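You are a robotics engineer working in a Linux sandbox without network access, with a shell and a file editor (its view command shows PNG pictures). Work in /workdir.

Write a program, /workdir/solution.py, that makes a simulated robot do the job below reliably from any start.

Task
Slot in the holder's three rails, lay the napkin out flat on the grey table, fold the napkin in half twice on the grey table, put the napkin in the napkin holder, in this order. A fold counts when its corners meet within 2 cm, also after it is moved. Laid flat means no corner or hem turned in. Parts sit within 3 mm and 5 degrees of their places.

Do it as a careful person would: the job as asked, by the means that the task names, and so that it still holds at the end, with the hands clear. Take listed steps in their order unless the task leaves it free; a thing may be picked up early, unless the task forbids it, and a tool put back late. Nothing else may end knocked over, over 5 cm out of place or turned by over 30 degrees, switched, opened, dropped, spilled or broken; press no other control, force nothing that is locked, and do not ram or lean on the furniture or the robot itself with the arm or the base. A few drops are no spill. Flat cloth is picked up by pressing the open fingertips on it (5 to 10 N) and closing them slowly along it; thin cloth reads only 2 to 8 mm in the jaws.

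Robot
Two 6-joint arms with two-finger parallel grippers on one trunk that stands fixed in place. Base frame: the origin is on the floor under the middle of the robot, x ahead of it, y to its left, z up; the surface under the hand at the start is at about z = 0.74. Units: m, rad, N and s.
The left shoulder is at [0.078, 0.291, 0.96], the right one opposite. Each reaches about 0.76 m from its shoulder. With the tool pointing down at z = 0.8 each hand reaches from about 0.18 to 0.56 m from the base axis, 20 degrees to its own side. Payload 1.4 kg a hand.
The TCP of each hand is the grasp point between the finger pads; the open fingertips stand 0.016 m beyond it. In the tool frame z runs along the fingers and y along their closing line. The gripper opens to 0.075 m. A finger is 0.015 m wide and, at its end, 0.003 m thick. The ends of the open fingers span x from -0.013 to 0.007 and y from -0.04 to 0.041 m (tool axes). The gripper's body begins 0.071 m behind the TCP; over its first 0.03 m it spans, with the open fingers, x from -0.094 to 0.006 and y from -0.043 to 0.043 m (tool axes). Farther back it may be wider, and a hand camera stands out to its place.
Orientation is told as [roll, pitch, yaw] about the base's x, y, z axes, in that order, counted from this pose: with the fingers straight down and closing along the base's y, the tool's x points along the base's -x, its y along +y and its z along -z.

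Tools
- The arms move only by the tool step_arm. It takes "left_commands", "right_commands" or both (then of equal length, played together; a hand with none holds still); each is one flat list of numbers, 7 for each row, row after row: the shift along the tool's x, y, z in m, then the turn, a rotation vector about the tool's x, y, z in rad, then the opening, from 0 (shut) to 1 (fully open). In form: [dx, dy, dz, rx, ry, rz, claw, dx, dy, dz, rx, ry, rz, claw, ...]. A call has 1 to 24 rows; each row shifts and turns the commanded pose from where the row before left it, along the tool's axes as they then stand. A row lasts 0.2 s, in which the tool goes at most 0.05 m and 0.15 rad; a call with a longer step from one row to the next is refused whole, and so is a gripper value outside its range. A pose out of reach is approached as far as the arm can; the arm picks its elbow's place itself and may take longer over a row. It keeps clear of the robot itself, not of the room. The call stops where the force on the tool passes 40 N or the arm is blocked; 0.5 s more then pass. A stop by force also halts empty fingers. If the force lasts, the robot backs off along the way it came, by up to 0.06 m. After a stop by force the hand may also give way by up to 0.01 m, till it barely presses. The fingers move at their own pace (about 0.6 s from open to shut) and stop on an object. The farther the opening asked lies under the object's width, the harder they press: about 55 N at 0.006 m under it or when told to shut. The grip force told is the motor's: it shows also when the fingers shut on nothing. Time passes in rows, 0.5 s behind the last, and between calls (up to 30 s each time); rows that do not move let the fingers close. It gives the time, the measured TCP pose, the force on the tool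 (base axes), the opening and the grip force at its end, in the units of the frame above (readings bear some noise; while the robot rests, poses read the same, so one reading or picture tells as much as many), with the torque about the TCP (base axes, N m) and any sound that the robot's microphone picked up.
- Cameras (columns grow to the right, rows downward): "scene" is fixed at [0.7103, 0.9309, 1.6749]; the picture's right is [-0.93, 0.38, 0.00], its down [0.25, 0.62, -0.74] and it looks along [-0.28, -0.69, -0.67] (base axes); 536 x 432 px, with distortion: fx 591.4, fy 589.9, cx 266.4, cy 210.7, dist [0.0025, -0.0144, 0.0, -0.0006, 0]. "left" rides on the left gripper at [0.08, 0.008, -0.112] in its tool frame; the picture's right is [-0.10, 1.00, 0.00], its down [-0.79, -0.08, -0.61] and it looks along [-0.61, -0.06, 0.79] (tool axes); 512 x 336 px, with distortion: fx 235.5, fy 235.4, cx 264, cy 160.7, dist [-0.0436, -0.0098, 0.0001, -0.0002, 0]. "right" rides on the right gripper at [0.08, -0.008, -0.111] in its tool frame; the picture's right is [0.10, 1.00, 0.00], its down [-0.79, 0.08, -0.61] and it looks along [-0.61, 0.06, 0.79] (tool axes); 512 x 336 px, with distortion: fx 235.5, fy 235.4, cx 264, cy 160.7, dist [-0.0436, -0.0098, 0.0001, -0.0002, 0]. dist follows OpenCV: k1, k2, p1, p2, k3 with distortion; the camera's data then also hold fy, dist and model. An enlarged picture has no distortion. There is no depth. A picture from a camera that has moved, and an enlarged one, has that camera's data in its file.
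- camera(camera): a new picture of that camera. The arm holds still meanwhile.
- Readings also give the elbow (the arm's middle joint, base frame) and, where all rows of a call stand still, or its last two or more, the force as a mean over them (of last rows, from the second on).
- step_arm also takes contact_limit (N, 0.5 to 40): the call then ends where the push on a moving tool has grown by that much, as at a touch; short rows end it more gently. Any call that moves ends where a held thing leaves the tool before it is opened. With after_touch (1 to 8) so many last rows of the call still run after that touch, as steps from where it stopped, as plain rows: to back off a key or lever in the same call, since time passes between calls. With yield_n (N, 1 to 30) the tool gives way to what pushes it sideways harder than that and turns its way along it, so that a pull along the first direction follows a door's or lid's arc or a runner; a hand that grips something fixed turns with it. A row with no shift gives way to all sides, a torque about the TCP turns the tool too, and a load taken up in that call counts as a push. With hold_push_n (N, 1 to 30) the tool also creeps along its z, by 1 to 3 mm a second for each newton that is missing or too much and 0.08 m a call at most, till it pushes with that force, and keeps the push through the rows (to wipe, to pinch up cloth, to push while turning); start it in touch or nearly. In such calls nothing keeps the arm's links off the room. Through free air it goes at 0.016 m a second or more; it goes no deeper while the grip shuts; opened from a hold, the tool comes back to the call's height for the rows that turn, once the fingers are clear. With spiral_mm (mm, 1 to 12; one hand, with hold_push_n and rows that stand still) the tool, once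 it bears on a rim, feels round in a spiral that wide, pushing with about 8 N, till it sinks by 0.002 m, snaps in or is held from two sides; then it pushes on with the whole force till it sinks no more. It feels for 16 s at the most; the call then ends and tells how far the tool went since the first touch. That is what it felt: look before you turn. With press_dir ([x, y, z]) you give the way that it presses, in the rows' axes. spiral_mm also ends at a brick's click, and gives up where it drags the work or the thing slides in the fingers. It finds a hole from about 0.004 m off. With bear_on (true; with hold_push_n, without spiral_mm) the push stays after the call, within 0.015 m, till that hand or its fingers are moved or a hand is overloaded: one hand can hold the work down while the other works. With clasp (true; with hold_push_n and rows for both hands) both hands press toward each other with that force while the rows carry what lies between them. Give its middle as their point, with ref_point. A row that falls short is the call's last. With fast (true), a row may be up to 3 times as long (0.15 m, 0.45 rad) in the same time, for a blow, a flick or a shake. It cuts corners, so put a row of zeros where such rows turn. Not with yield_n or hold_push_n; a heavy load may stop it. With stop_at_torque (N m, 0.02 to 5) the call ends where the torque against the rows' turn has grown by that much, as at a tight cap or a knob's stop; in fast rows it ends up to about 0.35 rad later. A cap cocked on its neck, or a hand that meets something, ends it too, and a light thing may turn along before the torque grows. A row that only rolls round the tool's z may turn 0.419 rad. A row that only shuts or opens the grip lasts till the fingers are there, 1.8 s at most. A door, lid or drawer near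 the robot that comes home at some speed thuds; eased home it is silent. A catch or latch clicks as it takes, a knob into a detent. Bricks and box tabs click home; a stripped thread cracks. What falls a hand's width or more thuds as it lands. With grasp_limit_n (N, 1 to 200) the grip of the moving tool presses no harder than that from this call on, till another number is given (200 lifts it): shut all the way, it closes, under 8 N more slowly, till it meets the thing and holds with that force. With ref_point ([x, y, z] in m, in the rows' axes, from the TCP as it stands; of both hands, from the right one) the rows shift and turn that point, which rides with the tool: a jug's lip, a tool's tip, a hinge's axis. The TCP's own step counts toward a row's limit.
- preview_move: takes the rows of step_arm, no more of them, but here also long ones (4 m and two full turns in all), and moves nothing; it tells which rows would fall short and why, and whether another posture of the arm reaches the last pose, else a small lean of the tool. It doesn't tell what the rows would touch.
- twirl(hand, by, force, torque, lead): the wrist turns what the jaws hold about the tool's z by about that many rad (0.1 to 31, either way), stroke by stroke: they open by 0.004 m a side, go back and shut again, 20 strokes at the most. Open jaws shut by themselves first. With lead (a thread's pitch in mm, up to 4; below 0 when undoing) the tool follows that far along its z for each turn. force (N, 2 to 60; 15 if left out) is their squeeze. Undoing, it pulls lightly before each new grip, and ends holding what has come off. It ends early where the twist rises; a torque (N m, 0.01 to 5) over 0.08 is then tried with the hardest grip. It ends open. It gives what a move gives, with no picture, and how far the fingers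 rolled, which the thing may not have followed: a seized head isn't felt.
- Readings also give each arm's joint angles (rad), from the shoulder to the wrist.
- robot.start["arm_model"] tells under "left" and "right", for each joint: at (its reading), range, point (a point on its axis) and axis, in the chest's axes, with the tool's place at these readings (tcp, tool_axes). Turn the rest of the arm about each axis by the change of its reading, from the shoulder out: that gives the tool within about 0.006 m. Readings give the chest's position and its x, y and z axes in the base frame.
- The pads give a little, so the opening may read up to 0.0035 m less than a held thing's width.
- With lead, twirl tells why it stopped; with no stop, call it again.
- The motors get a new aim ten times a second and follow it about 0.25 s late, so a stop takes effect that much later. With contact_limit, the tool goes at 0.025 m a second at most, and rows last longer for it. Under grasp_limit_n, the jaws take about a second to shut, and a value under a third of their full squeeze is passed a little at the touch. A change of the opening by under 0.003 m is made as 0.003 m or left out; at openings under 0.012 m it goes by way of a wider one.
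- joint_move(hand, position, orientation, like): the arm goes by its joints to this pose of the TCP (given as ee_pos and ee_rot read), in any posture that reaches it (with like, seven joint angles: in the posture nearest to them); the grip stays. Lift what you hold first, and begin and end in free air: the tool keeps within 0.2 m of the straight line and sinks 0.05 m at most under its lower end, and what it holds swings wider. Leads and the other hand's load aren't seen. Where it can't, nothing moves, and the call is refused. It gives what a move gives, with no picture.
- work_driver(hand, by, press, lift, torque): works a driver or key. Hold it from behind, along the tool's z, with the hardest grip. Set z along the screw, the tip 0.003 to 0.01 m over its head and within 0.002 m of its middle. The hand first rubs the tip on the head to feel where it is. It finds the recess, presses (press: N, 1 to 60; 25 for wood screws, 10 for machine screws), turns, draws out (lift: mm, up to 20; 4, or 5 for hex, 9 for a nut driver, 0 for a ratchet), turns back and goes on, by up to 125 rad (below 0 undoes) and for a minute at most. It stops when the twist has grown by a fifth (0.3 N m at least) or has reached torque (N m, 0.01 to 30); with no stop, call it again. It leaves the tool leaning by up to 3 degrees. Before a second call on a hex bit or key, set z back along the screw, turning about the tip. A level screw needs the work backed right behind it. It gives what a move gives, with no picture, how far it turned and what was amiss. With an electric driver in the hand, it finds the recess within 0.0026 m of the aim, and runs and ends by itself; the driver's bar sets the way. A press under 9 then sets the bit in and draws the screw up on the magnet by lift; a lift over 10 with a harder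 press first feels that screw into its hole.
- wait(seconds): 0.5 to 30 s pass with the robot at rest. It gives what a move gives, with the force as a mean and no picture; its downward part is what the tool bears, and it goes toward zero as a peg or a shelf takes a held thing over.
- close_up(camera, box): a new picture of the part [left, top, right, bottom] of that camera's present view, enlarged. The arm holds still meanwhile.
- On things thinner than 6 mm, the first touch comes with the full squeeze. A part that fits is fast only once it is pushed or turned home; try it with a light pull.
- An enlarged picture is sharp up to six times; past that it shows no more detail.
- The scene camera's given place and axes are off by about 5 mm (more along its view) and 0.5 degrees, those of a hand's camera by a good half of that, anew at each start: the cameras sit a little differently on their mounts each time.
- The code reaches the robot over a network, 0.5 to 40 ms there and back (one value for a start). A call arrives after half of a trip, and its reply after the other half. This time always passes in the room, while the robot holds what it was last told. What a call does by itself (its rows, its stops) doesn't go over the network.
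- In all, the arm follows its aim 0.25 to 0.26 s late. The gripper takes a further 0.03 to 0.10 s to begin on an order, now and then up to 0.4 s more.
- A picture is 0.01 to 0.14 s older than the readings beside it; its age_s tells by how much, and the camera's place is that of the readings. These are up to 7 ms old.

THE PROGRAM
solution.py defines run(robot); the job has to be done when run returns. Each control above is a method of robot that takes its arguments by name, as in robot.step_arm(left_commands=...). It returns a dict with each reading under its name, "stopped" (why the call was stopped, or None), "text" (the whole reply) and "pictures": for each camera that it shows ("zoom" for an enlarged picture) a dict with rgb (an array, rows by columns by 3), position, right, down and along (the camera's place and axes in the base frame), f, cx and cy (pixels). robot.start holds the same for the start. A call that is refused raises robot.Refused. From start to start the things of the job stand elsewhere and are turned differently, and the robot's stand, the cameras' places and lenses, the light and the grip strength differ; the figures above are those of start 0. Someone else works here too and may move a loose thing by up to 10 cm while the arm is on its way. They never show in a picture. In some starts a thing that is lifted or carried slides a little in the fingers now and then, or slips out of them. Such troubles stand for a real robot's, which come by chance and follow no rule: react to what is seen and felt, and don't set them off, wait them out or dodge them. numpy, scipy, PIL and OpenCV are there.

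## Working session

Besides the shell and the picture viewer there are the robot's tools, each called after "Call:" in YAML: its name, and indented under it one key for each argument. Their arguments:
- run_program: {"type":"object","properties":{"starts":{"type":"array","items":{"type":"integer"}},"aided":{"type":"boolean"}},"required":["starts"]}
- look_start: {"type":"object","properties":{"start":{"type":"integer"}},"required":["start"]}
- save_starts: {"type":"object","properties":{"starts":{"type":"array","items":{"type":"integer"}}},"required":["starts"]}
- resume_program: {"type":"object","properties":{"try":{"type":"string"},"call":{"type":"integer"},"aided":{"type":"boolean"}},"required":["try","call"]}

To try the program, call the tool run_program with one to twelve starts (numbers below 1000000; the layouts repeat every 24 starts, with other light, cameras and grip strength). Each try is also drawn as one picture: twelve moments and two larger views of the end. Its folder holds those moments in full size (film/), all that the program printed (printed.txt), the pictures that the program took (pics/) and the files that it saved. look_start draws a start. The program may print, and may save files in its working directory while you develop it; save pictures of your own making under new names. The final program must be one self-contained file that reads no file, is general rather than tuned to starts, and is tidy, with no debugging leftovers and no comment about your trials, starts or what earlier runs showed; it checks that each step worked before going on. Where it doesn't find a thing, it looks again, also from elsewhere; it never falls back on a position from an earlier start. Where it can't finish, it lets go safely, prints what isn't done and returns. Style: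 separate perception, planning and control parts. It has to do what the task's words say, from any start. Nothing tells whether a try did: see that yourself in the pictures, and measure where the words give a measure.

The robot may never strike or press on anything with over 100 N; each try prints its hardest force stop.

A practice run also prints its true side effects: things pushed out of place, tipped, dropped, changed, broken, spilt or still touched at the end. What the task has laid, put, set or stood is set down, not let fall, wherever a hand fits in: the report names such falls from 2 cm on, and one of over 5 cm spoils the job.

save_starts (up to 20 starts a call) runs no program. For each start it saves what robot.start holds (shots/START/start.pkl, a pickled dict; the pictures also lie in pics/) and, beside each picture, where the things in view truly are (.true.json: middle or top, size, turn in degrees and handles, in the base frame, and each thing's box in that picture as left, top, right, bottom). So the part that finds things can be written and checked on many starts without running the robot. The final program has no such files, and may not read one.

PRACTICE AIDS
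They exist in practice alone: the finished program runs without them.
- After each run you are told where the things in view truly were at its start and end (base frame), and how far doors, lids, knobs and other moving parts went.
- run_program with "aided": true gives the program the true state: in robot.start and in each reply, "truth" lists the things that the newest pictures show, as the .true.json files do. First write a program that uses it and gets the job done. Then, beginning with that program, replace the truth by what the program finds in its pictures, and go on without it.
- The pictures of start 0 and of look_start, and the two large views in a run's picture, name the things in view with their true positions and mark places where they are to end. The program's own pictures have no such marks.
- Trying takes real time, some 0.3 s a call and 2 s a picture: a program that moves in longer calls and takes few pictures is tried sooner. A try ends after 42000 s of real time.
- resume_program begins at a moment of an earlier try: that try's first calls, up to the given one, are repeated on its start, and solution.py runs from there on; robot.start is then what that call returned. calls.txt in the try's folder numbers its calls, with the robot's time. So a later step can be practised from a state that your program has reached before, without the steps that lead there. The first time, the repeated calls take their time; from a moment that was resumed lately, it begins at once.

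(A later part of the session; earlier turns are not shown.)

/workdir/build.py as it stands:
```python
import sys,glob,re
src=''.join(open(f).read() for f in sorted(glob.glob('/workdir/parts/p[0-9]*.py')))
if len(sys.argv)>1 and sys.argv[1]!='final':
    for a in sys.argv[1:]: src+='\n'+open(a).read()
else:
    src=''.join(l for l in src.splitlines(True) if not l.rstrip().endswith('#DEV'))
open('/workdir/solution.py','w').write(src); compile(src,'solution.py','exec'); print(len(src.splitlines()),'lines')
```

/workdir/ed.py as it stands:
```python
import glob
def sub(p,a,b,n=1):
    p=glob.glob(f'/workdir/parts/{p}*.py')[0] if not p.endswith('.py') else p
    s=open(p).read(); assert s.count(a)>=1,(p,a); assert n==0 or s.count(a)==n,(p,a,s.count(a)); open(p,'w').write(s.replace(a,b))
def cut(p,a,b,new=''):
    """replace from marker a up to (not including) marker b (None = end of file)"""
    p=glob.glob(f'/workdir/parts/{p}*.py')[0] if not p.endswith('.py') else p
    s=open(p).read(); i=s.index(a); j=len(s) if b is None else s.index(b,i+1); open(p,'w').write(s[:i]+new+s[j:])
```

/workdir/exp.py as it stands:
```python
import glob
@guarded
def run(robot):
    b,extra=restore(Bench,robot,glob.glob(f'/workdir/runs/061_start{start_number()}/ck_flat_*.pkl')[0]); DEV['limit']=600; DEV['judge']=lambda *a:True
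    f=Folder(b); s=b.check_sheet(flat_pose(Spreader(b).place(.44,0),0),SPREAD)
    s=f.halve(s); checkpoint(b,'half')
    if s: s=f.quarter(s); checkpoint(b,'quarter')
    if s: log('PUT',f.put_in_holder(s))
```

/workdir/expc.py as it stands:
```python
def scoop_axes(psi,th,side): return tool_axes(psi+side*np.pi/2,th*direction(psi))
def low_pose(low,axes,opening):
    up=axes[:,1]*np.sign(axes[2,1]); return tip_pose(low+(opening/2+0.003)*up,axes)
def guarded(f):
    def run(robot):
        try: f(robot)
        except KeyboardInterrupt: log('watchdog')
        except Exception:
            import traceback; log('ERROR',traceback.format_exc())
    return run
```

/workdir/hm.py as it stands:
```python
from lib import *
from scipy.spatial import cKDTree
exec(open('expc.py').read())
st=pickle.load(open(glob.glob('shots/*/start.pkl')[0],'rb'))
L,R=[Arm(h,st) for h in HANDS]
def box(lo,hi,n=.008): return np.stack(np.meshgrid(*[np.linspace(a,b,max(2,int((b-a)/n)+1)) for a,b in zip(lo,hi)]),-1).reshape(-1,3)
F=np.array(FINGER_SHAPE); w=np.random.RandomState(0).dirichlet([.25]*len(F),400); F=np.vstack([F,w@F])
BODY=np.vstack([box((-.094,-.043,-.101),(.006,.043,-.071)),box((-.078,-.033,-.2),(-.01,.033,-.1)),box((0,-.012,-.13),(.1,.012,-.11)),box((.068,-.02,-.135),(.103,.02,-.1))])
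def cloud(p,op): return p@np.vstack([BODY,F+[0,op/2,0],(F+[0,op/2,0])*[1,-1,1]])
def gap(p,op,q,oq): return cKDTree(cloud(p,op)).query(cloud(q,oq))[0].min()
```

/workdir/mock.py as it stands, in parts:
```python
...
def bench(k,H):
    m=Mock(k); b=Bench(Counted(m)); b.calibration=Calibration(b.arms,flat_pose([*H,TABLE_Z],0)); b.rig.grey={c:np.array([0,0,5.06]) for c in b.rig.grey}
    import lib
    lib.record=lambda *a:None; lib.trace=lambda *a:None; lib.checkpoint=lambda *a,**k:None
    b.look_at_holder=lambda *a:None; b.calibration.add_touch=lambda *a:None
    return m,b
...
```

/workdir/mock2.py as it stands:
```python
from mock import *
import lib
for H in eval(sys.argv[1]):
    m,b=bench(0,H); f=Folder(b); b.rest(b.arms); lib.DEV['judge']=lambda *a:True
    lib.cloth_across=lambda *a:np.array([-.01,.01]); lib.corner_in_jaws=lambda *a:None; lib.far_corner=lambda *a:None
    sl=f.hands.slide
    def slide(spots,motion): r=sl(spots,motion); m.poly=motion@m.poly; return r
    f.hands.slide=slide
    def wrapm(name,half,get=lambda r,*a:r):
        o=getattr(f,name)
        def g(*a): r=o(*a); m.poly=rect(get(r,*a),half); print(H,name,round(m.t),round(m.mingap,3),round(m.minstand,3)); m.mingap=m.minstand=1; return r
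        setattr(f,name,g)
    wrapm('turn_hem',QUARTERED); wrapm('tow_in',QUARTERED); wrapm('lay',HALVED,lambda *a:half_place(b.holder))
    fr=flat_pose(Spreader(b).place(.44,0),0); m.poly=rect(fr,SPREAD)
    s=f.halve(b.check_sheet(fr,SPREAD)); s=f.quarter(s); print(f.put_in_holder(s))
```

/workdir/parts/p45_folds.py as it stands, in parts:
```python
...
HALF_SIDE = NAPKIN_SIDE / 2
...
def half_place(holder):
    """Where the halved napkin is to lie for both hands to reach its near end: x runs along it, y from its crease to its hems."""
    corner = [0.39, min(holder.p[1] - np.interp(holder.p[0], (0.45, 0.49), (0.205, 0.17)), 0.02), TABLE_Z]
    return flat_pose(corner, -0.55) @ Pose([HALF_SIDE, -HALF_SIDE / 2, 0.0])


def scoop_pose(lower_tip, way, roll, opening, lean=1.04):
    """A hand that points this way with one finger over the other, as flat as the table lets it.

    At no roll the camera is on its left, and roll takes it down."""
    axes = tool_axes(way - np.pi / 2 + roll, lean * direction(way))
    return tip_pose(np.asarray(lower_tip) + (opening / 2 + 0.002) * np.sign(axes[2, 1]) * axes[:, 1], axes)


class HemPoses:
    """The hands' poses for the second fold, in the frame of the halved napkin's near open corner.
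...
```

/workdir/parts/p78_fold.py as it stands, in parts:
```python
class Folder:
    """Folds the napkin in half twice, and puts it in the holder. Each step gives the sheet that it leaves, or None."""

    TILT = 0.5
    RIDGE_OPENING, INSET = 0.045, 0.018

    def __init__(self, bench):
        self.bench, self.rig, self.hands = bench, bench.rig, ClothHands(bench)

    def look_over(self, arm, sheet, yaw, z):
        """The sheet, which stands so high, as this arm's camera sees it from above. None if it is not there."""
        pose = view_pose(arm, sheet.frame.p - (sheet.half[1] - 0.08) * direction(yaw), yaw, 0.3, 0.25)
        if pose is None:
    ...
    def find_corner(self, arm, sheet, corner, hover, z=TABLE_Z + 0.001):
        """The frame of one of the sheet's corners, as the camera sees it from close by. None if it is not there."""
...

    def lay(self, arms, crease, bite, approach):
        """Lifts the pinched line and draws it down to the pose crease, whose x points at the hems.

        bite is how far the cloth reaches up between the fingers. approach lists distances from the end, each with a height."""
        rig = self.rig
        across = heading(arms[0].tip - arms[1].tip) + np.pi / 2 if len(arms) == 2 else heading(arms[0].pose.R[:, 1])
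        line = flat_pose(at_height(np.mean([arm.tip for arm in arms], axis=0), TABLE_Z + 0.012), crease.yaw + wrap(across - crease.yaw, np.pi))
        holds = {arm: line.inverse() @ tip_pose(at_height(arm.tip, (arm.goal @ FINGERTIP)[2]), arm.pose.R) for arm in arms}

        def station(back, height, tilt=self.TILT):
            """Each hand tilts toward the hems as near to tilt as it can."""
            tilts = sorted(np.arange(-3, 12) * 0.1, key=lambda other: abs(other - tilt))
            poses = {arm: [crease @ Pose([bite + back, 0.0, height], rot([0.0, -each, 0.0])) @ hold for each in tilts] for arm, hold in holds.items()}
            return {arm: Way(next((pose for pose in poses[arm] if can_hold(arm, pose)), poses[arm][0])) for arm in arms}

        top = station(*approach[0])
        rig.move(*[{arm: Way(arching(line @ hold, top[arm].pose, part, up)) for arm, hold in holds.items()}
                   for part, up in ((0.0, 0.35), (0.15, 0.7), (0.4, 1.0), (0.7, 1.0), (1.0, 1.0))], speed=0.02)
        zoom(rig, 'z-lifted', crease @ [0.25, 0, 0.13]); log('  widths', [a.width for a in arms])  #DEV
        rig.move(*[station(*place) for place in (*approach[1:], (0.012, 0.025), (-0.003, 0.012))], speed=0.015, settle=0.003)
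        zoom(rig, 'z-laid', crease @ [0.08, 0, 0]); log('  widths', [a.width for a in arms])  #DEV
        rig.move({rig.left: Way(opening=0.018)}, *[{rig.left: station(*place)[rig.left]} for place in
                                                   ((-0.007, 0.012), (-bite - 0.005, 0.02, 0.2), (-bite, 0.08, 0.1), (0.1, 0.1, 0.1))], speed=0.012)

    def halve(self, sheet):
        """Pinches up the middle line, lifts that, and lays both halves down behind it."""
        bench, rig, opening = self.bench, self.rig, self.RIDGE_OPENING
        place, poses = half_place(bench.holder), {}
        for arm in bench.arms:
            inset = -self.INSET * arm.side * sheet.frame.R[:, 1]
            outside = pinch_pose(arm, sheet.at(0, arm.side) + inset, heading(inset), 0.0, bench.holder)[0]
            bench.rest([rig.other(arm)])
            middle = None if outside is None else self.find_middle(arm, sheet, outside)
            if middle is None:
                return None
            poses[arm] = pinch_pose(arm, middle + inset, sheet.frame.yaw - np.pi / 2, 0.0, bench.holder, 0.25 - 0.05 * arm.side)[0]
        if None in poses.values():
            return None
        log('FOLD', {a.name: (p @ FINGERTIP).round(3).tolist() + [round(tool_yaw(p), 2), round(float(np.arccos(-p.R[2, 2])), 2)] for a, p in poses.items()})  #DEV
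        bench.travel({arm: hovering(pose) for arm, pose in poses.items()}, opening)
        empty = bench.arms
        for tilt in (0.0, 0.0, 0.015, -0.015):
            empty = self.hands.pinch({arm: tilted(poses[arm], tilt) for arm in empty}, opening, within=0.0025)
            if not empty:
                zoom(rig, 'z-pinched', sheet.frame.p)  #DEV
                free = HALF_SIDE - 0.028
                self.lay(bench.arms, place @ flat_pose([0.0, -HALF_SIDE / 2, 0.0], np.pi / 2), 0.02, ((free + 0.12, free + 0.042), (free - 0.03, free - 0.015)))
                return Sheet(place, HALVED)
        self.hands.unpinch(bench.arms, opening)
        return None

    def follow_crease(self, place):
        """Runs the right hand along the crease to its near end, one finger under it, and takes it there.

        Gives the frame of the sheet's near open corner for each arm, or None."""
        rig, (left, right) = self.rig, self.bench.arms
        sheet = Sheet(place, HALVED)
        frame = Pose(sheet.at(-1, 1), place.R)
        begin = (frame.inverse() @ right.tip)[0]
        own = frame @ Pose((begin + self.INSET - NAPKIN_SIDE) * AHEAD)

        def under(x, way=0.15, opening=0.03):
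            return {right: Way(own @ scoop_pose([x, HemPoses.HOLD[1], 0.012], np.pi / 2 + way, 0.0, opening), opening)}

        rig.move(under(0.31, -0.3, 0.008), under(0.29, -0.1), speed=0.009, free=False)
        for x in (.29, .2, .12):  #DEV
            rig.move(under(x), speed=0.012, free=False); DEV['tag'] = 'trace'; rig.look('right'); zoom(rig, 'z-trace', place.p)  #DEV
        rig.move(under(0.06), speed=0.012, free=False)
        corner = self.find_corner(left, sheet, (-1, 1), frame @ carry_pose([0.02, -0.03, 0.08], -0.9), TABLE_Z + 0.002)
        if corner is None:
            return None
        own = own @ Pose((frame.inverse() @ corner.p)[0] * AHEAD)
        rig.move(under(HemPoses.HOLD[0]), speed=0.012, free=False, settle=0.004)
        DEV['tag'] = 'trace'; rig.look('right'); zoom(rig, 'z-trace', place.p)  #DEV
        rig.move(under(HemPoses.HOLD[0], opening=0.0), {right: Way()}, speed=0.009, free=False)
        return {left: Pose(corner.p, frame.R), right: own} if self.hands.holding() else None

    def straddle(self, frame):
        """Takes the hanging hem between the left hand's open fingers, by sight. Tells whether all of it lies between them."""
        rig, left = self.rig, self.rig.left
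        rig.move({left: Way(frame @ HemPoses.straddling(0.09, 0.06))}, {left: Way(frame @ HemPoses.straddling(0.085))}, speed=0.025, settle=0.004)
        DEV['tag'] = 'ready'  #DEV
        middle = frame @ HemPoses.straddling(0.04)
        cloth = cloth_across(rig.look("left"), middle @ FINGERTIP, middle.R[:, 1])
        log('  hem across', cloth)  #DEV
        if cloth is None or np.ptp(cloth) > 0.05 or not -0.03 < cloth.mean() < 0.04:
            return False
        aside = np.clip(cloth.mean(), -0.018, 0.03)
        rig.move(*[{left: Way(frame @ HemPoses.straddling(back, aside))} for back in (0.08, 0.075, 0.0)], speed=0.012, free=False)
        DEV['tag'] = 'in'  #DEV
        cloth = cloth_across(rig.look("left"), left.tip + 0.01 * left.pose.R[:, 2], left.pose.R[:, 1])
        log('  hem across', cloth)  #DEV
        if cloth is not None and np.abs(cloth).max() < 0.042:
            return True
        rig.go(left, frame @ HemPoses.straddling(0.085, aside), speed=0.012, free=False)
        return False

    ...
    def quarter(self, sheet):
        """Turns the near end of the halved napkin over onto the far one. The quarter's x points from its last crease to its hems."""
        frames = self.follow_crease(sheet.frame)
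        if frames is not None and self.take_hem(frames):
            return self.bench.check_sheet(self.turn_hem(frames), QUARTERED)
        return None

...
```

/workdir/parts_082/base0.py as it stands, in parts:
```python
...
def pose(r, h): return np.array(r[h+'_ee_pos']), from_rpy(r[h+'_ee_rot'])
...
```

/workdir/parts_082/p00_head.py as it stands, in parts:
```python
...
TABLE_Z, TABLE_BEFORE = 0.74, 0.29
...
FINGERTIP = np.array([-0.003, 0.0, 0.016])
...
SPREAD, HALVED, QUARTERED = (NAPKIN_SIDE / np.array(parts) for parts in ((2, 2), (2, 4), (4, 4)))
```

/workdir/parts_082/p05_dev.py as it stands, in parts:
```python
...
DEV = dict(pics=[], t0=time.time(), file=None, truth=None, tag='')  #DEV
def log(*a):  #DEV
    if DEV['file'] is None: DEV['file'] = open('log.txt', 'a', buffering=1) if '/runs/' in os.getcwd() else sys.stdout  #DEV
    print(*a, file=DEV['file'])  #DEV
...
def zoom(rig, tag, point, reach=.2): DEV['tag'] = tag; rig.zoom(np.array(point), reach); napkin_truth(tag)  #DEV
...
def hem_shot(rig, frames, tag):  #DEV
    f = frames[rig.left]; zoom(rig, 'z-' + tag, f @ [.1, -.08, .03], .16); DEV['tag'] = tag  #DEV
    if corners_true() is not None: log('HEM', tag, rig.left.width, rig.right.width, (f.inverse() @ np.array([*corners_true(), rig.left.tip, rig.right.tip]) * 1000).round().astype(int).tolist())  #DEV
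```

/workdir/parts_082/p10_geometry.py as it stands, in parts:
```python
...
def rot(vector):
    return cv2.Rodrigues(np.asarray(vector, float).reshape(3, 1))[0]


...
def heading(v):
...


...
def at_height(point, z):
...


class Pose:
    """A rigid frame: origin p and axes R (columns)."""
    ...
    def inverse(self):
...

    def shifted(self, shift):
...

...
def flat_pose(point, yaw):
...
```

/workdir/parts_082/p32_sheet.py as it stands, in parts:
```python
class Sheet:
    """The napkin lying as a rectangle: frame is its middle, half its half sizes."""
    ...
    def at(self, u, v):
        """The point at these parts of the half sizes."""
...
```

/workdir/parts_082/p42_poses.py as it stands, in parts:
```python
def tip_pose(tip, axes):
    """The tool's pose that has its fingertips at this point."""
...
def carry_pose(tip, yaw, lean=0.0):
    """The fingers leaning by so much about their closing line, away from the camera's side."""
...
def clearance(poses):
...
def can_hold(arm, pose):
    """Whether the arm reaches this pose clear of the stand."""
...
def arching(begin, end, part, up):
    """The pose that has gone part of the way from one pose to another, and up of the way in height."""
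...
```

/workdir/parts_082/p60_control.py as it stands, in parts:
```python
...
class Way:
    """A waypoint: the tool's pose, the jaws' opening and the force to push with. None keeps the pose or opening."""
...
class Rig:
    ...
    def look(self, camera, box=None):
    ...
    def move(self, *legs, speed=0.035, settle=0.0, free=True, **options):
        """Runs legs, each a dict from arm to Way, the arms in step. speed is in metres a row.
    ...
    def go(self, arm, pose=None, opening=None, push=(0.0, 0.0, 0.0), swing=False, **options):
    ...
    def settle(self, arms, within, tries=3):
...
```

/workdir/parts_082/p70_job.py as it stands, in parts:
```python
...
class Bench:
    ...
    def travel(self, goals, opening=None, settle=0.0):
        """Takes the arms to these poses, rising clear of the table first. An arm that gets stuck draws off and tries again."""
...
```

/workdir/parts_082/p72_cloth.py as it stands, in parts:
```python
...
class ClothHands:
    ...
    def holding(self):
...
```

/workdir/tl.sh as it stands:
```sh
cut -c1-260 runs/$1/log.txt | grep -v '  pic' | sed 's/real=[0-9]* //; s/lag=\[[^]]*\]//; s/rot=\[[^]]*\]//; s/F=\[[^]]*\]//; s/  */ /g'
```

```bash
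cd /workdir && cat > t63.py <<'E'
from hm import *
for H in ((.54,.205),(.49,.105),(.44,.155)):
    place=half_place(flat_pose([*H,TABLE_Z],0)); crease=place@flat_pose([0,-HALF_SIDE/2,0],np.pi/2)
    fr=Pose(Sheet(place,HALVED).at(-1,1),place.R)
    for lean in (.2,.5):
      hold=carry_pose([0,HALF_SIDE-.018,0],-np.pi/2,lean)
      for back,h,tilt in ((.015,.03,-.4),(-.003,.012,0),(-.025,.02,0),(-.025,.02,.2),(-.003,.012,.5)):
        l=crease@Pose([.02+back,0,h],rot([0,-tilt,0]))@hold; out=[]
        for x,way in ((.06,.15),(.08,.15),(.08,.4),(.1,.15),(.1,.4)):
            r=fr@scoop_pose([x,HemPoses.HOLD[1],.006],np.pi/2+way,0,.05)
            out.append((round(clearance({L:l,R:r})*1000),round(gap(l,.018,r,.05)*1000),int(can_hold(R,r))))
        print(H,lean,tilt,int(can_hold(L,l)),out)
E
python t63.py
```

```text
(0.54, 0.205) 0.2 -0.4 1 [(8, 17, 1), (26, 37, 1), (27, 32, 1), (45, 53, 1), (46, 52, 1)]
(0.54, 0.205) 0.2 0 1 [(-14, 1, 1), (-2, 2, 1), (7, 3, 1), (14, 6, 1), (25, 9, 1)]
(0.54, 0.205) 0.2 0 1 [(-14, 2, 1), (-2, 3, 1), (9, 6, 1), (14, 10, 1), (27, 15, 1)]
(0.54, 0.205) 0.2 0.2 1 [(-12, 1, 1), (-3, 1, 1), (4, 5, 1), (0, 1, 1), (15, 4, 1)]
(0.54, 0.205) 0.2 0.5 0 [(-27, 1, 1), (-18, 1, 1), (-3, 2, 1), (-9, 1, 1), (4, 2, 1)]
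(0.54, 0.205) 0.5 -0.4 1 [(12, 26, 1), (31, 46, 1), (32, 40, 1), (51, 66, 1), (52, 60, 1)]
(0.54, 0.205) 0.5 0 1 [(10, 12, 1), (30, 24, 1), (31, 30, 1), (46, 35, 1), (51, 46, 1)]
(0.54, 0.205) 0.5 0 0 [(16, 11, 1), (24, 14, 1), (35, 33, 1), (31, 17, 1), (47, 39, 1)]
(0.54, 0.205) 0.5 0.2 0 [(0, 3, 1), (7, 2, 1), (19, 12, 1), (8, 4, 1), (25, 18, 1)]
(0.54, 0.205) 0.5 0.5 0 [(-20, 1, 1), (-7, 1, 1), (-2, 1, 1), (-16, 1, 1), (6, 1, 1)]
(0.49, 0.105) 0.2 -0.4 1 [(8, 17, 1), (26, 37, 1), (27, 32, 1), (45, 53, 1), (46, 52, 1)]
(0.49, 0.105) 0.2 0 0 [(-2, 1, 1), (12, 2, 1), (20, 3, 1), (28, 6, 1), (38, 9, 1)]
(0.49, 0.105) 0.2 0 0 [(1, 2, 1), (15, 3, 1), (26, 6, 1), (32, 10, 1), (44, 15, 1)]
(0.49, 0.105) 0.2 0.2 0 [(8, 1, 1), (18, 1, 1), (34, 5, 1), (24, 1, 1), (37, 4, 1)]
(0.49, 0.105) 0.2 0.5 0 [(3, 1, 1), (12, 1, 1), (22, 2, 1), (8, 1, 1), (28, 2, 1)]
(0.49, 0.105) 0.5 -0.4 1 [(12, 26, 1), (31, 46, 1), (32, 40, 1), (51, 66, 1), (52, 60, 1)]
(0.49, 0.105) 0.5 0 1 [(10, 12, 1), (30, 24, 1), (31, 30, 1), (46, 35, 1), (51, 46, 1)]
(0.49, 0.105) 0.5 0 0 [(16, 11, 1), (24, 14, 1), (35, 33, 1), (31, 17, 1), (47, 39, 1)]
(0.49, 0.105) 0.5 0.2 0 [(1, 3, 1), (9, 2, 1), (21, 12, 1), (9, 4, 1), (27, 18, 1)]
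(0.49, 0.105) 0.5 0.5 0 [(-6, 1, 1), (-7, 1, 1), (10, 1, 1), (-7, 1, 1), (21, 1, 1)]
(0.44, 0.155) 0.2 -0.4 1 [(8, 17, 1), (26, 37, 1), (27, 32, 1), (45, 53, 1), (46, 52, 1)]
(0.44, 0.155) 0.2 0 0 [(-8, 1, 1), (5, 2, 1), (14, 3, 1), (22, 6, 1), (32, 9, 1)]
(0.44, 0.155) 0.2 0 0 [(-4, 2, 1), (10, 3, 1), (21, 6, 1), (26, 10, 1), (38, 15, 1)]
(0.44, 0.155) 0.2 0.2 0 [(3, 1, 1), (14, 1, 1), (29, 5, 1), (22, 1, 1), (32, 4, 1)]
(0.44, 0.155) 0.2 0.5 0 [(-2, 1, 1), (6, 1, 1), (18, 2, 1), (5, 1, 1), (23, 2, 1)]
(0.44, 0.155) 0.5 -0.4 1 [(12, 26, 1), (31, 46, 1), (32, 40, 1), (51, 66, 1), (52, 60, 1)]
(0.44, 0.155) 0.5 0 1 [(10, 12, 1), (30, 24, 1), (31, 30, 1), (46, 35, 1), (51, 46, 1)]
(0.44, 0.155) 0.5 0 0 [(16, 11, 1), (24, 14, 1), (35, 33, 1), (31, 17, 1), (47, 39, 1)]
(0.44, 0.155) 0.5 0.2 0 [(0, 3, 1), (7, 2, 1), (19, 12, 1), (8, 4, 1), (25, 18, 1)]
(0.44, 0.155) 0.5 0.5 0 [(-12, 1, 1), (-8, 1, 1), (4, 1, 1), (-11, 1, 1), (14, 1, 1)]
```

```bash
cd /workdir && cat > e.py <<'E'
from ed import *
sub('p45','''def scoop_pose(''','''class CreasePoses:
    """The poses of hands that hold the first crease, on its way from the pinched line to its place.

    The frames' x point at the hems. BITE is how far the cloth reaches up between the fingers."""

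    BITE = 0.02

    def __init__(self, left, right, place):
        self.end = place @ flat_pose([0.0, -HALF_SIDE / 2, 0.0], np.pi / 2)
        self.line = flat_pose(at_height((left.tip + right.tip) / 2, TABLE_Z + 0.012), heading(left.tip - right.tip) - np.pi / 2)
        self.holds = {arm: self.line.inverse() @ tip_pose(at_height(arm.tip, (arm.goal @ FINGERTIP)[2]), arm.pose.R) for arm in (left, right)}

    def station(self, arm, back, height, tilt=0.5):
        """The hand so far before the end and so high, its fingers pointing at the hems by as near to tilt as they can."""
        poses = [self.end @ Pose([self.BITE + back, 0.0, height], rot([0.0, -each, 0.0])) @ self.holds[arm]
                 for each in sorted(np.arange(-4, 12) * 0.1, key=lambda other: abs(other - tilt))]
        return next((pose for pose in poses if can_hold(arm, pose)), poses[0])

    def path(self, arm):
        """Up till both halves hang free, and then back and down so that they trail."""
        free = HALF_SIDE - 0.028
        top = self.station(arm, free + 0.12, free + 0.042)
        return ([arching(self.line @ self.holds[arm], top, part, up) for part, up in ((0.0, 0.35), (0.15, 0.7), (0.4, 1.0), (0.7, 1.0), (1.0, 1.0))],
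                [self.station(arm, *where) for where in ((free - 0.03, free - 0.015), (0.012, 0.025), (-0.003, 0.012))])


def scoop_pose(''')
cut('p78','    def lay(self','    def halve(self','''    def lay(self, crease):
        """Lifts the pinched line and draws it down to its place. The right hand lets go of it, the left one keeps it."""
        rig, right = self.rig, self.rig.right
        paths = [crease.path(arm) for arm in self.bench.arms]
        for speed, *parts in zip((0.02, 0.015), *paths):
            rig.move(*[dict(zip(self.bench.arms, map(Way, poses))) for poses in zip(*parts)], speed=speed)
        rig.settle(self.bench.arms, 0.003)
        zoom(rig, 'z-laid', crease.end @ [0.08, 0, 0]); log('  widths', [a.width for a in self.bench.arms])  #DEV
        rig.move({right: Way(opening=0.018)}, *[{right: Way(crease.station(right, *where))} for where in
                                                ((-0.007, 0.012), (-0.025, 0.02, 0.2), (-0.02, 0.08, 0.1))], speed=0.012)

''')
sub('p78','''                free = HALF_SIDE - 0.028
                self.lay(bench.arms, place @ flat_pose([0.0, -HALF_SIDE / 2, 0.0], np.pi / 2), 0.02, ((free + 0.12, free + 0.042), (free - 0.03, free - 0.015)))
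                return Sheet(place, HALVED)''','''                self.crease = CreasePoses(*bench.arms, place)
                self.lay(self.crease)
                return Sheet(place, HALVED)''')
sub('p78','    TILT = 0.5\n','')
cut('p78','    def follow_crease(self','    def straddle(self','''    def hand_over(self, sheet, crease):
        """The left hand lays its end of the crease on a finger of the right one, which runs up to that end and takes it.

        Gives the frame of the sheet's near open corner for each arm, or None."""
        rig, (left, right) = self.rig, self.bench.arms
        own = frame = Pose(sheet.at(-1, 1), sheet.frame.R)

        def under(x, back=0.0, z=0.008, opening=0.04):
            return own @ scoop_pose([x, HemPoses.HOLD[1] - back, z], np.pi / 2 + 0.05 + 3 * x, 0.0, opening)

        rig.go(left, crease.station(left, 0.012, 0.028, -0.4), speed=0.012)
        self.bench.travel({right: under(0.085, 0.06, 0.05)}, 0.04)
        DEV['tag'] = 'before'; rig.look('right'); hem_shot(rig, {left: own}, 'before')  #DEV
        rig.go(right, under(0.08, 0.04), speed=0.02, settle=0.003)
        rig.go(right, under(0.08), speed=0.012, free=False)
        DEV['tag'] = 'trace'; rig.look('right'); hem_shot(rig, {left: own}, 'trace')  #DEV
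        rig.move({left: Way(crease.station(left, 0.0, 0.018, -0.3))}, {left: Way(opening=0.018)},
                 *[{left: Way(crease.station(left, *where, -0.4).shifted(-out * frame.R[:, 0]))} for out, *where in
                   ((0.0, -0.004, 0.018), (0.0, -0.02, 0.026), (0.03, -0.015, 0.08), (0.03, 0.06, 0.09))], speed=0.012, free=False)
        DEV['tag'] = 'trace'; rig.look('right'); hem_shot(rig, {left: own}, 'trace')  #DEV
        rig.go(right, under(HemPoses.HOLD[0]), speed=0.012, free=False, settle=0.004)
        DEV['tag'] = 'trace'; rig.look('right'); hem_shot(rig, {left: own}, 'trace')  #DEV
        rig.move({right: Way(under(HemPoses.HOLD[0], opening=0.0), 0.0)}, {right: Way()}, speed=0.009, free=False)
        DEV['tag'] = 'held'; rig.look('right')  #DEV
        corner = self.find_corner(left, sheet, (-1, 1), frame @ carry_pose([0.02, -0.03, 0.08], -0.9), TABLE_Z + 0.002)
        return {left: Pose(corner.p, frame.R), right: own} if corner is not None and self.hands.holding() else None

''')
sub('p78','self.follow_crease(sheet.frame)','self.hand_over(sheet, self.crease)')
E
python e.py && python build.py expc.py exp.py && python mock2.py '[(.54,.205),(.49,.105),(.44,.155)]' | grep -v 'pressed\|slips\|widths\|corner\|over\|hem across' | cut -c1-200
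```

```text
2674 lines
  cal chi 0.0 err [0. 0. 0.]
  cal chi 0.0 err [0. 0. 0.]
SHEET [ 440. -126.] 0.0 [330. 331.] rim [2. 2. 2. 1. 1.] unseen 0 place [ 440. -127.] 0.0
FOLD {'left': [0.44, 0.021, 0.74, -1.57, 0.2], 'right': [0.441, -0.274, 0.74, -1.57, 0.3]}
(0.54, 0.205) lay 56 0.053 0.037
  far None
  tilts [0.2, 0.44]
(0.54, 0.205) turn_hem 106 0.003 0.041
SHEET [442. -97.] -0.55 [164. 165.] rim [2. 2. 1. 1. 1.] unseen 0 place [ 440. -105.] -0.55
SLIDE ('right', array([ 0.442, -0.097,  0.74 ]), array([ 0.525, -0.145,  0.74 ]), -0.95)
SHEET [ 519. -140.] -1.5 [165. 164.] rim [2. 2. 2. 1. 1.] unseen 0 place [ 525. -145.] -1.5
  scooped 0.0025
(0.54, 0.205) tow_in 159 -0.012 0.084
SHEET [541. 211.] -1.57 [164. 164.] rim [2. 1. 1. 1. 1.] unseen 0 place [540. 205.] -1.57
<lib.Sheet object at 0x7f7ebecfa1b0>
  cal chi 0.0 err [0. 0. 0.]
  cal chi 0.0 err [0. 0. 0.]
SHEET [ 440. -226.] 0.0 [330. 331.] rim [2. 2. 1. 1. 1.] unseen 0 place [ 440. -227.] 0.0
FOLD {'left': [0.44, -0.078, 0.74, -1.57, 0.3], 'right': [0.441, -0.375, 0.74, -1.57, 0.3]}
(0.49, 0.105) lay 58 0.068 0.047
  far None
  tilts [0.39, 0.15]
(0.49, 0.105) turn_hem 108 0.003 0.036
SHEET [ 442. -181.] -0.55 [164. 165.] rim [2. 2. 2. 2. 1.] unseen 0 place [ 440. -190.] -0.55
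SLIDE ('right', array([ 0.442, -0.181,  0.74 ]), array([ 0.475, -0.245,  0.74 ]), -0.95)
SHEET [ 468. -239.] -1.5 [165. 164.] rim [2. 2. 2. 1. 1.] unseen 0 place [ 475. -245.] -1.5
  scooped 0.0025
(0.49, 0.105) tow_in 161 -0.007 0.085
SHEET [492. 111.] -1.57 [164. 165.] rim [2. 1. 1. 1. 1.] unseen 0 place [490. 105.] -1.57
<lib.Sheet object at 0x7f7ebecfbc50>
  cal chi 0.0 err [0. 0. 0.]
  cal chi 0.0 err [0. 0. 0.]
SHEET [ 440. -176.] -0.0 [330. 331.] rim [2. 2. 2. 1. 1.] unseen 0 place [ 440. -177.] 0.0
FOLD {'left': [0.441, -0.029, 0.74, -1.57, 0.2], 'right': [0.44, -0.323, 0.74, -1.57, 0.3]}
(0.44, 0.155) lay 57 0.052 0.06
  far None
  tilts [0.39, 0.15]
(0.44, 0.155) turn_hem 107 0.001 0.043
SHEET [ 442. -166.] -0.55 [164. 165.] rim [2. 2. 2. 1. 1.] unseen 0 place [ 440. -175.] -0.55
SLIDE ('right', array([ 0.442, -0.166,  0.74 ]), array([ 0.425, -0.195,  0.74 ]), -0.95)
SHEET [ 419. -190.] -1.5 [165. 164.] rim [2. 2. 1. 1. 1.] unseen 0 place [ 425. -195.] -1.5
  scooped 0.0025
(0.44, 0.155) tow_in 159 -0.003 0.084
SHEET [442. 161.] -1.57 [164. 165.] rim [2. 2. 1. 1. 1.] unseen 0 place [440. 155.] -1.57
<lib.Sheet object at 0x7f7ebed12090>
```

Call:
resume_program:
  try: "061_start114"
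  call: 238
  aided: true

```text
start 114: the program ran to its end; ended at 499 s after 108 calls; force stops 0; side effects: none; picture: runs/084_start114/film.png
truly, at the start (base frame, m): rhinestone rail middle [0.264, 0.147, 0.752], turned 85.0 degrees; rhinestone rail middle [0.327, 0.24, 0.752], turned 79.0 degrees; rhinestone rail middle [0.381, 0.214, 0.752], turned -87.0 degrees; napkin middle [0.458, -0.144, 0.755], its own corners [[0.508, -0.11, 0.741], [0.546, -0.179, 0.751], [0.445, -0.303, 0.741], [0.383, -0.041, 0.741]], 37% lying open; grey table top [0.595, -0.07, 0.74], turned -90.0 degrees; napkin holder top [0.54, 0.205, 0.748], turned -90.0 degrees; napkin holder middle [0.54, 0.205, 0.766], turned -90.0 degrees; little drawer middle [0.344, 0.455, 0.755], turned -90.0 degrees; little drawer middle [0.499, 0.415, 0.755], turned -90.0 degrees; little drawer middle [0.344, 0.58, 0.755], turned -90.0 degrees; chest top middle [0.505, 0.558, 0.755], turned -90.0 degrees
truly, at the end (base frame, m): rhinestone rail middle [0.539, 0.091, 0.76], turned -180.0 degrees; rhinestone rail middle [0.538, 0.321, 0.76], turned -180.0 degrees; rhinestone rail middle [0.654, 0.206, 0.76], turned -90.0 degrees; napkin middle [0.533, 0.201, 0.754], its own corners [[0.61, 0.127, 0.749], [0.581, 0.098, 0.75], [0.616, 0.135, 0.749], [0.606, 0.115, 0.749]], 25% lying open; grey table top [0.595, -0.07, 0.74], turned -90.0 degrees; napkin holder top [0.54, 0.206, 0.748], turned -90.0 degrees; little drawer middle [0.344, 0.455, 0.755], turned -90.0 degrees; little drawer middle [0.344, 0.58, 0.755], turned -90.0 degrees; little drawer middle [0.499, 0.415, 0.755], turned -90.0 degrees; red tape gun middle [0.449, -0.576, 0.769], turned 10.0 degrees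; chest top middle [0.505, 0.558, 0.755], turned -90.0 degrees; napkin holder middle [0.54, 0.206, 0.766], turned -90.0 degrees; brown carton left bottom flap middle [0.358, -0.765, 0.748], turned to 0.0 degrees (shut 90.0, open 0.0); chest base middle [0.495, 0.73, 0.812], turned -90.0 degrees; brown carton left wall middle [0.445, -0.765, 0.748], turned to 2.0 degrees (shut 90.0, open 0.0); brown carton front bottom flap middle [0.354, -0.79, 0.742], turned to 0.0 degrees (shut 90.0, open 0.0)
truly, parts that move: brown carton left bottom flap turns from 90 (shut) to 0 (open) degrees: 0 at the start, 0 to 0 on the way, 0 at the end; brown carton left wall turns from 90 (shut) to 0 (open) degrees: 2 at the start, 2 to 2 on the way, 2 at the end; brown carton front bottom flap turns from 90 (shut) to 0 (open) degrees: 0 at the start, 0 to 0 on the way, 0 at the end
```

```bash
cd /workdir && sh tl.sh 084_start114 | grep -v '^ t=\|^NAPKIN z\|pressed' | cut -c1-260 | tail -n +16; python sv.py '084*' scene,right z-laid,before,z-trace,trace,held,z-ready,z-land,z-check 5 0.6
```

```text
CHECKPOINT half call 267
HEM before 0.0017 0.0389 [[5, 11, 1], [323, -29, 1], [331, -12, 1], [1, 11, 3], [18, -131, 25], [82, -188, 69]]
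HEM trace 0.0017 0.0389 [[5, 11, 1], [323, -29, 1], [332, -12, 1], [1, 11, 3], [18, -131, 25], [77, -125, 29]]
HEM trace 0.0178 0.0389 [[5, 10, 2], [323, -29, 1], [332, -12, 1], [0, 9, 3], [-11, -84, 90], [77, -124, 28]]
HEM trace 0.0178 0.0389 [[6, 14, 2], [323, -29, 1], [332, -12, 1], [1, 14, 3], [-11, -84, 90], [30, -127, 28]]
 corner left (-1, 1) 137 [ 1.9 18.7 0. ] -0.066
HEM ready 0.0729 0.0017 [[-19, -4, 3], [311, -55, 1], [310, -35, 1], [-23, -3, 5], [12, 13, 123], [32, -125, 91]]
 hem across [-0.018 0.002]
 hem across [-0.027 -0.004]
HEM aside 0.0729 0.0017 [[-4, -4, 35], [312, -55, 1], [310, -35, 1], [-9, -5, 38], [45, -54, 41], [30, -160, 45]]
HEM mid 0.002 0.0017 [[101, -15, 80], [154, -25, 1], [151, -7, 1], [104, -19, 88], [106, -58, 43], [98, -166, 40]]
 far [154. -1. 0.]
HEM land 0.002 0.0017 [[103, -10, 58], [152, -24, 1], [148, -5, 5], [106, -15, 66], [103, -54, 21], [96, -162, 23]]
 tilts [0.0, 0.68]
HEM open 0.0601 0.0601 [[152, -18, 19], [148, -22, 1], [143, -1, 1], [168, -15, 1], [148, -54, 30], [149, -163, 42]]
NAPKIN check4 open 0.27 top 0.763 [[527, -58, 741], [516, -61, 741], [523, -41, 741], [537, -66, 741]] sides [13. 11. 21. 29.]
GAPS4 xy gaps [11. 13. 17. 21. 22. 29.]
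SHEET [419. -78.] -0.53 [182. 166.] rim [17. 14. 8. 7. 6.] unseen 0 place [418. -73.] -0.55
CHECKPOINT quarter call 310
 holder left score 0.27 agree 113 2
 cal chi 0.3 err [ -0.3 3.8 -0.2 -10.6 -0.8 0. ]
SLIDE ('right', array([ 0.419, -0.078, 0.74 ]), array([ 0.533, -0.143, 0.74 ]), -0.95)
NAPKIN check4 open 0.27 top 0.763 [[605, -208, 741], [596, -201, 741], [615, -193, 741], [606, -220, 741]] sides [12. 11. 21. 28.]
GAPS4 xy gaps [11. 12. 18. 21. 21. 28.]
SHEET [ 516. -137.] -1.4 [180. 174.] rim [16. 13. 13. 9. 6.] unseen 0 place [ 533. -143.] -1.48
 over left 434 [7.5 3.1 0. ] 0.015 [168. 164.]
NAPKIN under open 0.25 top 0.772 [[599, -167, 741], [589, -160, 741], [609, -152, 741], [599, -179, 741]] sides [12. 12. 22. 29.]
 scooped 0.0023
NAPKIN check4 open 0.25 top 0.781 [[610, 127, 749], [581, 98, 750], [616, 135, 749], [606, 115, 749]] sides [13. 41. 51. 22.]
GAPS4 xy gaps [10. 13. 22. 30. 41. 51.]
SHEET [530. 210.] -1.6 [178. 172.] rim [19. 11. 10. 9. 7.] unseen 0 place [541. 207.] -1.55
PUT <<run_path>.Sheet object at 0x7f8a61106c30>
16
```

View /workdir/view/a.png

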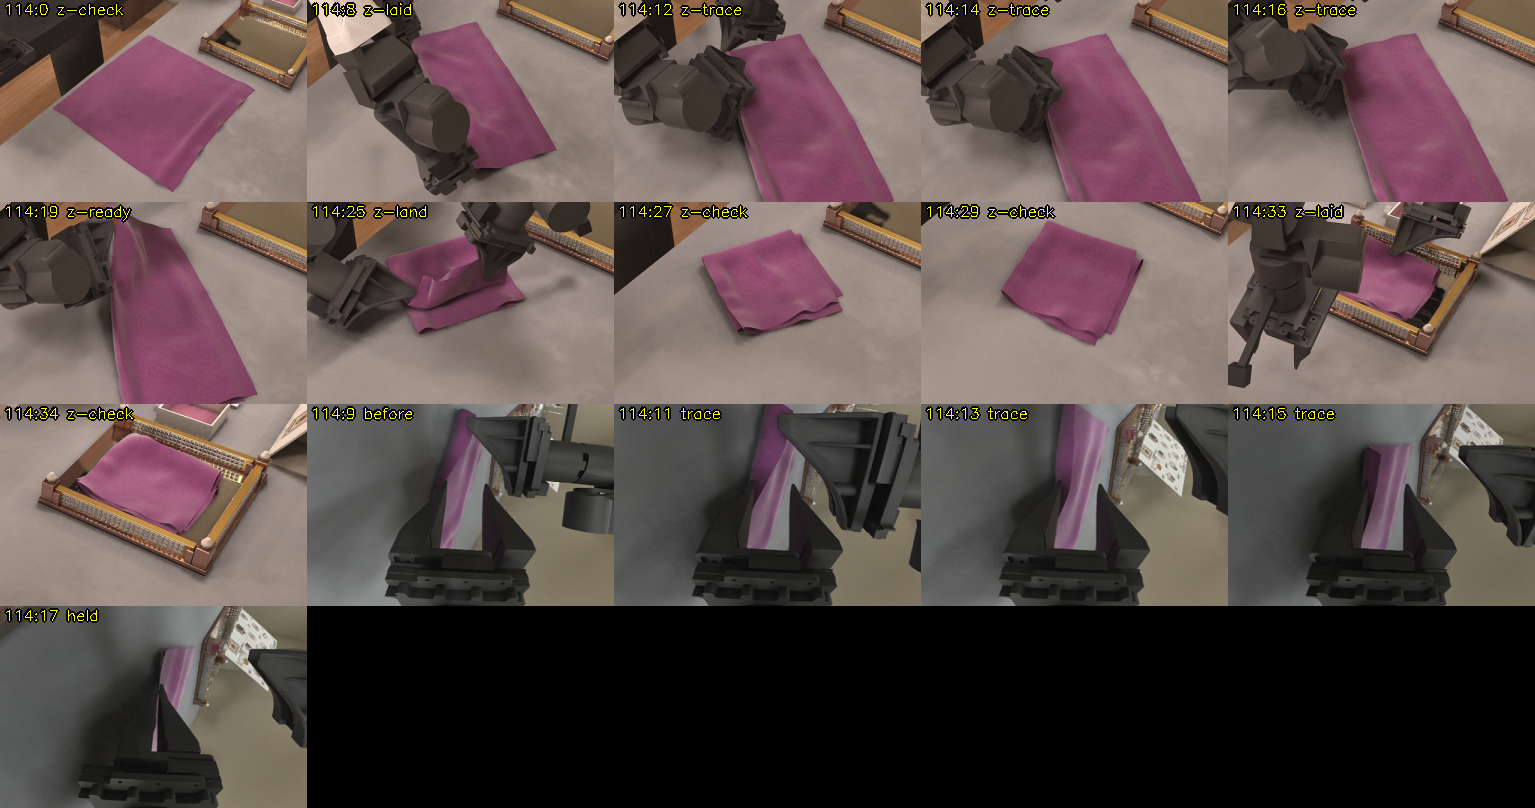

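```bash
cd /workdir && for r in 079 080 081 082 083 084; do echo $r; grep -h 'NAPKIN z-laid\|NAPKIN z-tow\|NAPKIN z-lifted\|NAPKIN z-pinched\|NAPKIN check2\|FOLD\|slips' runs/${r}_start114/log.txt | cut -c1-200; done; python sv.py '084*' scene z-tow,z-laid,z-check 3 0.9 - 2:
```

```text
079
NAPKIN check2 open 0.52 top 0.758 [[360, 20, 741], [642, -161, 741], [653, -172, 742], [384, 23, 741]] sides [ 24. 335.  16. 332.]
NAPKIN check2 open 0.52 top 0.758 [[377, 9, 741], [667, -161, 741], [679, -172, 742], [401, 12, 741]] sides [ 24. 336.  16. 333.]
NAPKIN z-tow open 0.2 top 0.848 [[645, -60, 741], [634, -38, 741], [634, -52, 741], [646, -70, 741]] sides [10. 25. 14. 22.]
NAPKIN z-laid open 0.25 top 0.799 [[638, 128, 749], [626, 141, 749], [623, 127, 749], [637, 118, 749]] sides [10. 18. 14. 17.]
080
FOLD {'left': [0.43, 0.019, 0.74, -1.61, 0.2], 'right': [0.423, -0.275, 0.74, -1.61, 0.3]}
  slips {'left': np.float64(-0.0), 'right': np.float64(-1.6)}
NAPKIN z-pinched open 0.9 top 0.769 [[281, 48, 741], [273, -288, 741], [565, -297, 741], [578, 35, 742]] sides [297. 336. 292. 332.]
NAPKIN z-lifted open 0.15 top 0.935 [[424, 77, 776], [728, -43, 764], [734, -43, 776], [447, 129, 775]] sides [ 57. 327.  13. 335.]
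NAPKIN z-laid open 0.5 top 0.767 [[384, 25, 741], [669, -151, 741], [670, -155, 741], [388, 24, 744]] sides [  5. 335.   4. 334.]
NAPKIN check2 open 0.52 top 0.748 [[384, 25, 741], [669, -151, 741], [670, -155, 741], [388, 24, 744]] sides [  5. 335.   4. 334.]
NAPKIN check2 open 0.51 top 0.75 [[388, 21, 741], [668, -162, 741], [668, -166, 741], [392, 21, 744]] sides [  5. 334.   4. 333.]
NAPKIN check2 open 0.51 top 0.749 [[390, 20, 741], [669, -165, 741], [669, -168, 741], [394, 19, 744]] sides [  5. 335.   3. 333.]
NAPKIN check2 open 0.51 top 0.752 [[391, 15, 741], [668, -170, 741], [668, -173, 741], [395, 14, 744]] sides [  5. 333.   3. 331.]
NAPKIN check2 open 0.51 top 0.749 [[393, 10, 741], [669, -175, 741], [669, -178, 741], [397, 9, 744]] sides [  5. 332.   3. 330.]
081
FOLD {'left': [0.43, 0.019, 0.74, -1.61, 0.2], 'right': [0.424, -0.275, 0.74, -1.61, 0.3]}
  slips {'left': np.float64(0.2), 'right': np.float64(-2.0)}
NAPKIN z-pinched open 0.89 top 0.77 [[281, 47, 741], [275, -289, 741], [568, -297, 741], [579, 36, 742]] sides [298. 336. 293. 333.]
NAPKIN z-lifted open 0.15 top 0.934 [[426, 77, 776], [730, -47, 767], [737, -43, 780], [449, 125, 774]] sides [ 53. 328.  15. 333.]
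NAPKIN z-laid open 0.5 top 0.768 [[386, 27, 741], [669, -152, 741], [670, -153, 741], [389, 27, 744]] sides [  4. 335.   1. 334.]
NAPKIN check2 open 0.52 top 0.747 [[385, 26, 741], [669, -152, 741], [670, -153, 741], [388, 26, 744]] sides [  4. 335.   1. 334.]
NAPKIN check2 open 0.51 top 0.748 [[382, 34, 741], [663, -151, 741], [661, -152, 742], [385, 30, 744]] sides [  6. 336.   2. 331.]
NAPKIN check2 open 0.51 top 0.748 [[393, 21, 741], [678, -157, 741], [676, -158, 742], [396, 17, 744]] sides [  6. 336.   2. 330.]
NAPKIN z-tow open 0.2 top 0.837 [[643, -61, 741], [614, -86, 741], [614, -82, 741], [613, -83, 742]] sides [37. 38.  4.  2.]
NAPKIN z-laid open 0.25 top 0.788 [[631, 132, 749], [605, 112, 749], [604, 115, 750], [596, 118, 751]] sides [38. 33.  3.  9.]
082
FOLD {'left': [0.43, 0.019, 0.74, -1.61, 0.2], 'right': [0.423, -0.275, 0.74, -1.61, 0.3]}
  slips {'left': np.float64(0.9), 'right': np.float64(-1.2)}
NAPKIN z-pinched open 0.9 top 0.77 [[283, 47, 741], [276, -290, 741], [568, -298, 741], [579, 35, 742]] sides [296. 337. 292. 333.]
NAPKIN z-lifted open 0.15 top 0.934 [[427, 77, 775], [723, -56, 766], [732, -49, 779], [445, 121, 773]] sides [ 48. 325.  17. 334.]
NAPKIN z-laid open 0.5 top 0.769 [[386, 27, 741], [670, -152, 741], [671, -154, 741], [389, 26, 744]] sides [  4. 336.   2. 335.]
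NAPKIN check2 open 0.51 top 0.747 [[386, 27, 741], [670, -152, 741], [670, -154, 741], [389, 26, 744]] sides [  4. 336.   2. 334.]
  slips {'right': np.float64(0.5)}
NAPKIN check2 open 0.51 top 0.75 [[387, 23, 741], [667, -159, 741], [668, -161, 741], [391, 22, 744]] sides [  5. 334.   2. 332.]
  slips {'right': np.float64(0.2)}
NAPKIN z-tow open 0.2 top 0.838 [[638, -90, 741], [620, -81, 741], [620, -80, 742], [613, -98, 741]] sides [26. 20.  1. 19.]
NAPKIN z-laid open 0.25 top 0.787 [[628, 113, 749], [606, 112, 749], [606, 116, 750], [601, 110, 750]] sides [27. 22.  4.  8.]
083
FOLD {'left': [0.43, 0.019, 0.74, -1.61, 0.2], 'right': [0.423, -0.275, 0.74, -1.61, 0.3]}
  slips {'left': np.float64(0.7), 'right': np.float64(-0.9)}
NAPKIN z-pinched open 0.9 top 0.771 [[284, 46, 741], [277, -290, 741], [568, -298, 741], [581, 35, 742]] sides [297. 336. 291. 333.]
NAPKIN z-lifted open 0.14 top 0.934 [[435, 85, 773], [732, -57, 768], [743, -45, 779], [453, 119, 773]] sides [ 38. 329.  20. 333.]
NAPKIN z-laid open 0.5 top 0.771 [[392, 25, 742], [676, -152, 741], [677, -154, 741], [395, 24, 744]] sides [  4. 335.   2. 333.]
084
FOLD {'left': [0.43, 0.019, 0.74, -1.61, 0.2], 'right': [0.424, -0.275, 0.74, -1.61, 0.3]}
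  slips {'left': np.float64(-0.4), 'right': np.float64(-0.9)}
NAPKIN z-pinched open 0.87 top 0.768 [[283, 44, 741], [280, -292, 741], [563, -299, 741], [581, 34, 742]] sides [298. 336. 283. 333.]
NAPKIN z-laid open 0.47 top 0.768 [[400, 22, 741], [650, -174, 741], [675, -158, 741], [397, 23, 743]] sides [  4. 318.  30. 332.]
NAPKIN z-tow open 0.21 top 0.826 [[618, -89, 741], [602, -89, 741], [626, -75, 741], [616, -102, 741]] sides [13. 16. 28. 29.]
NAPKIN z-laid open 0.24 top 0.782 [[610, 126, 749], [581, 98, 750], [616, 135, 749], [606, 114, 749]] sides [13. 40. 51. 23.]
5
```

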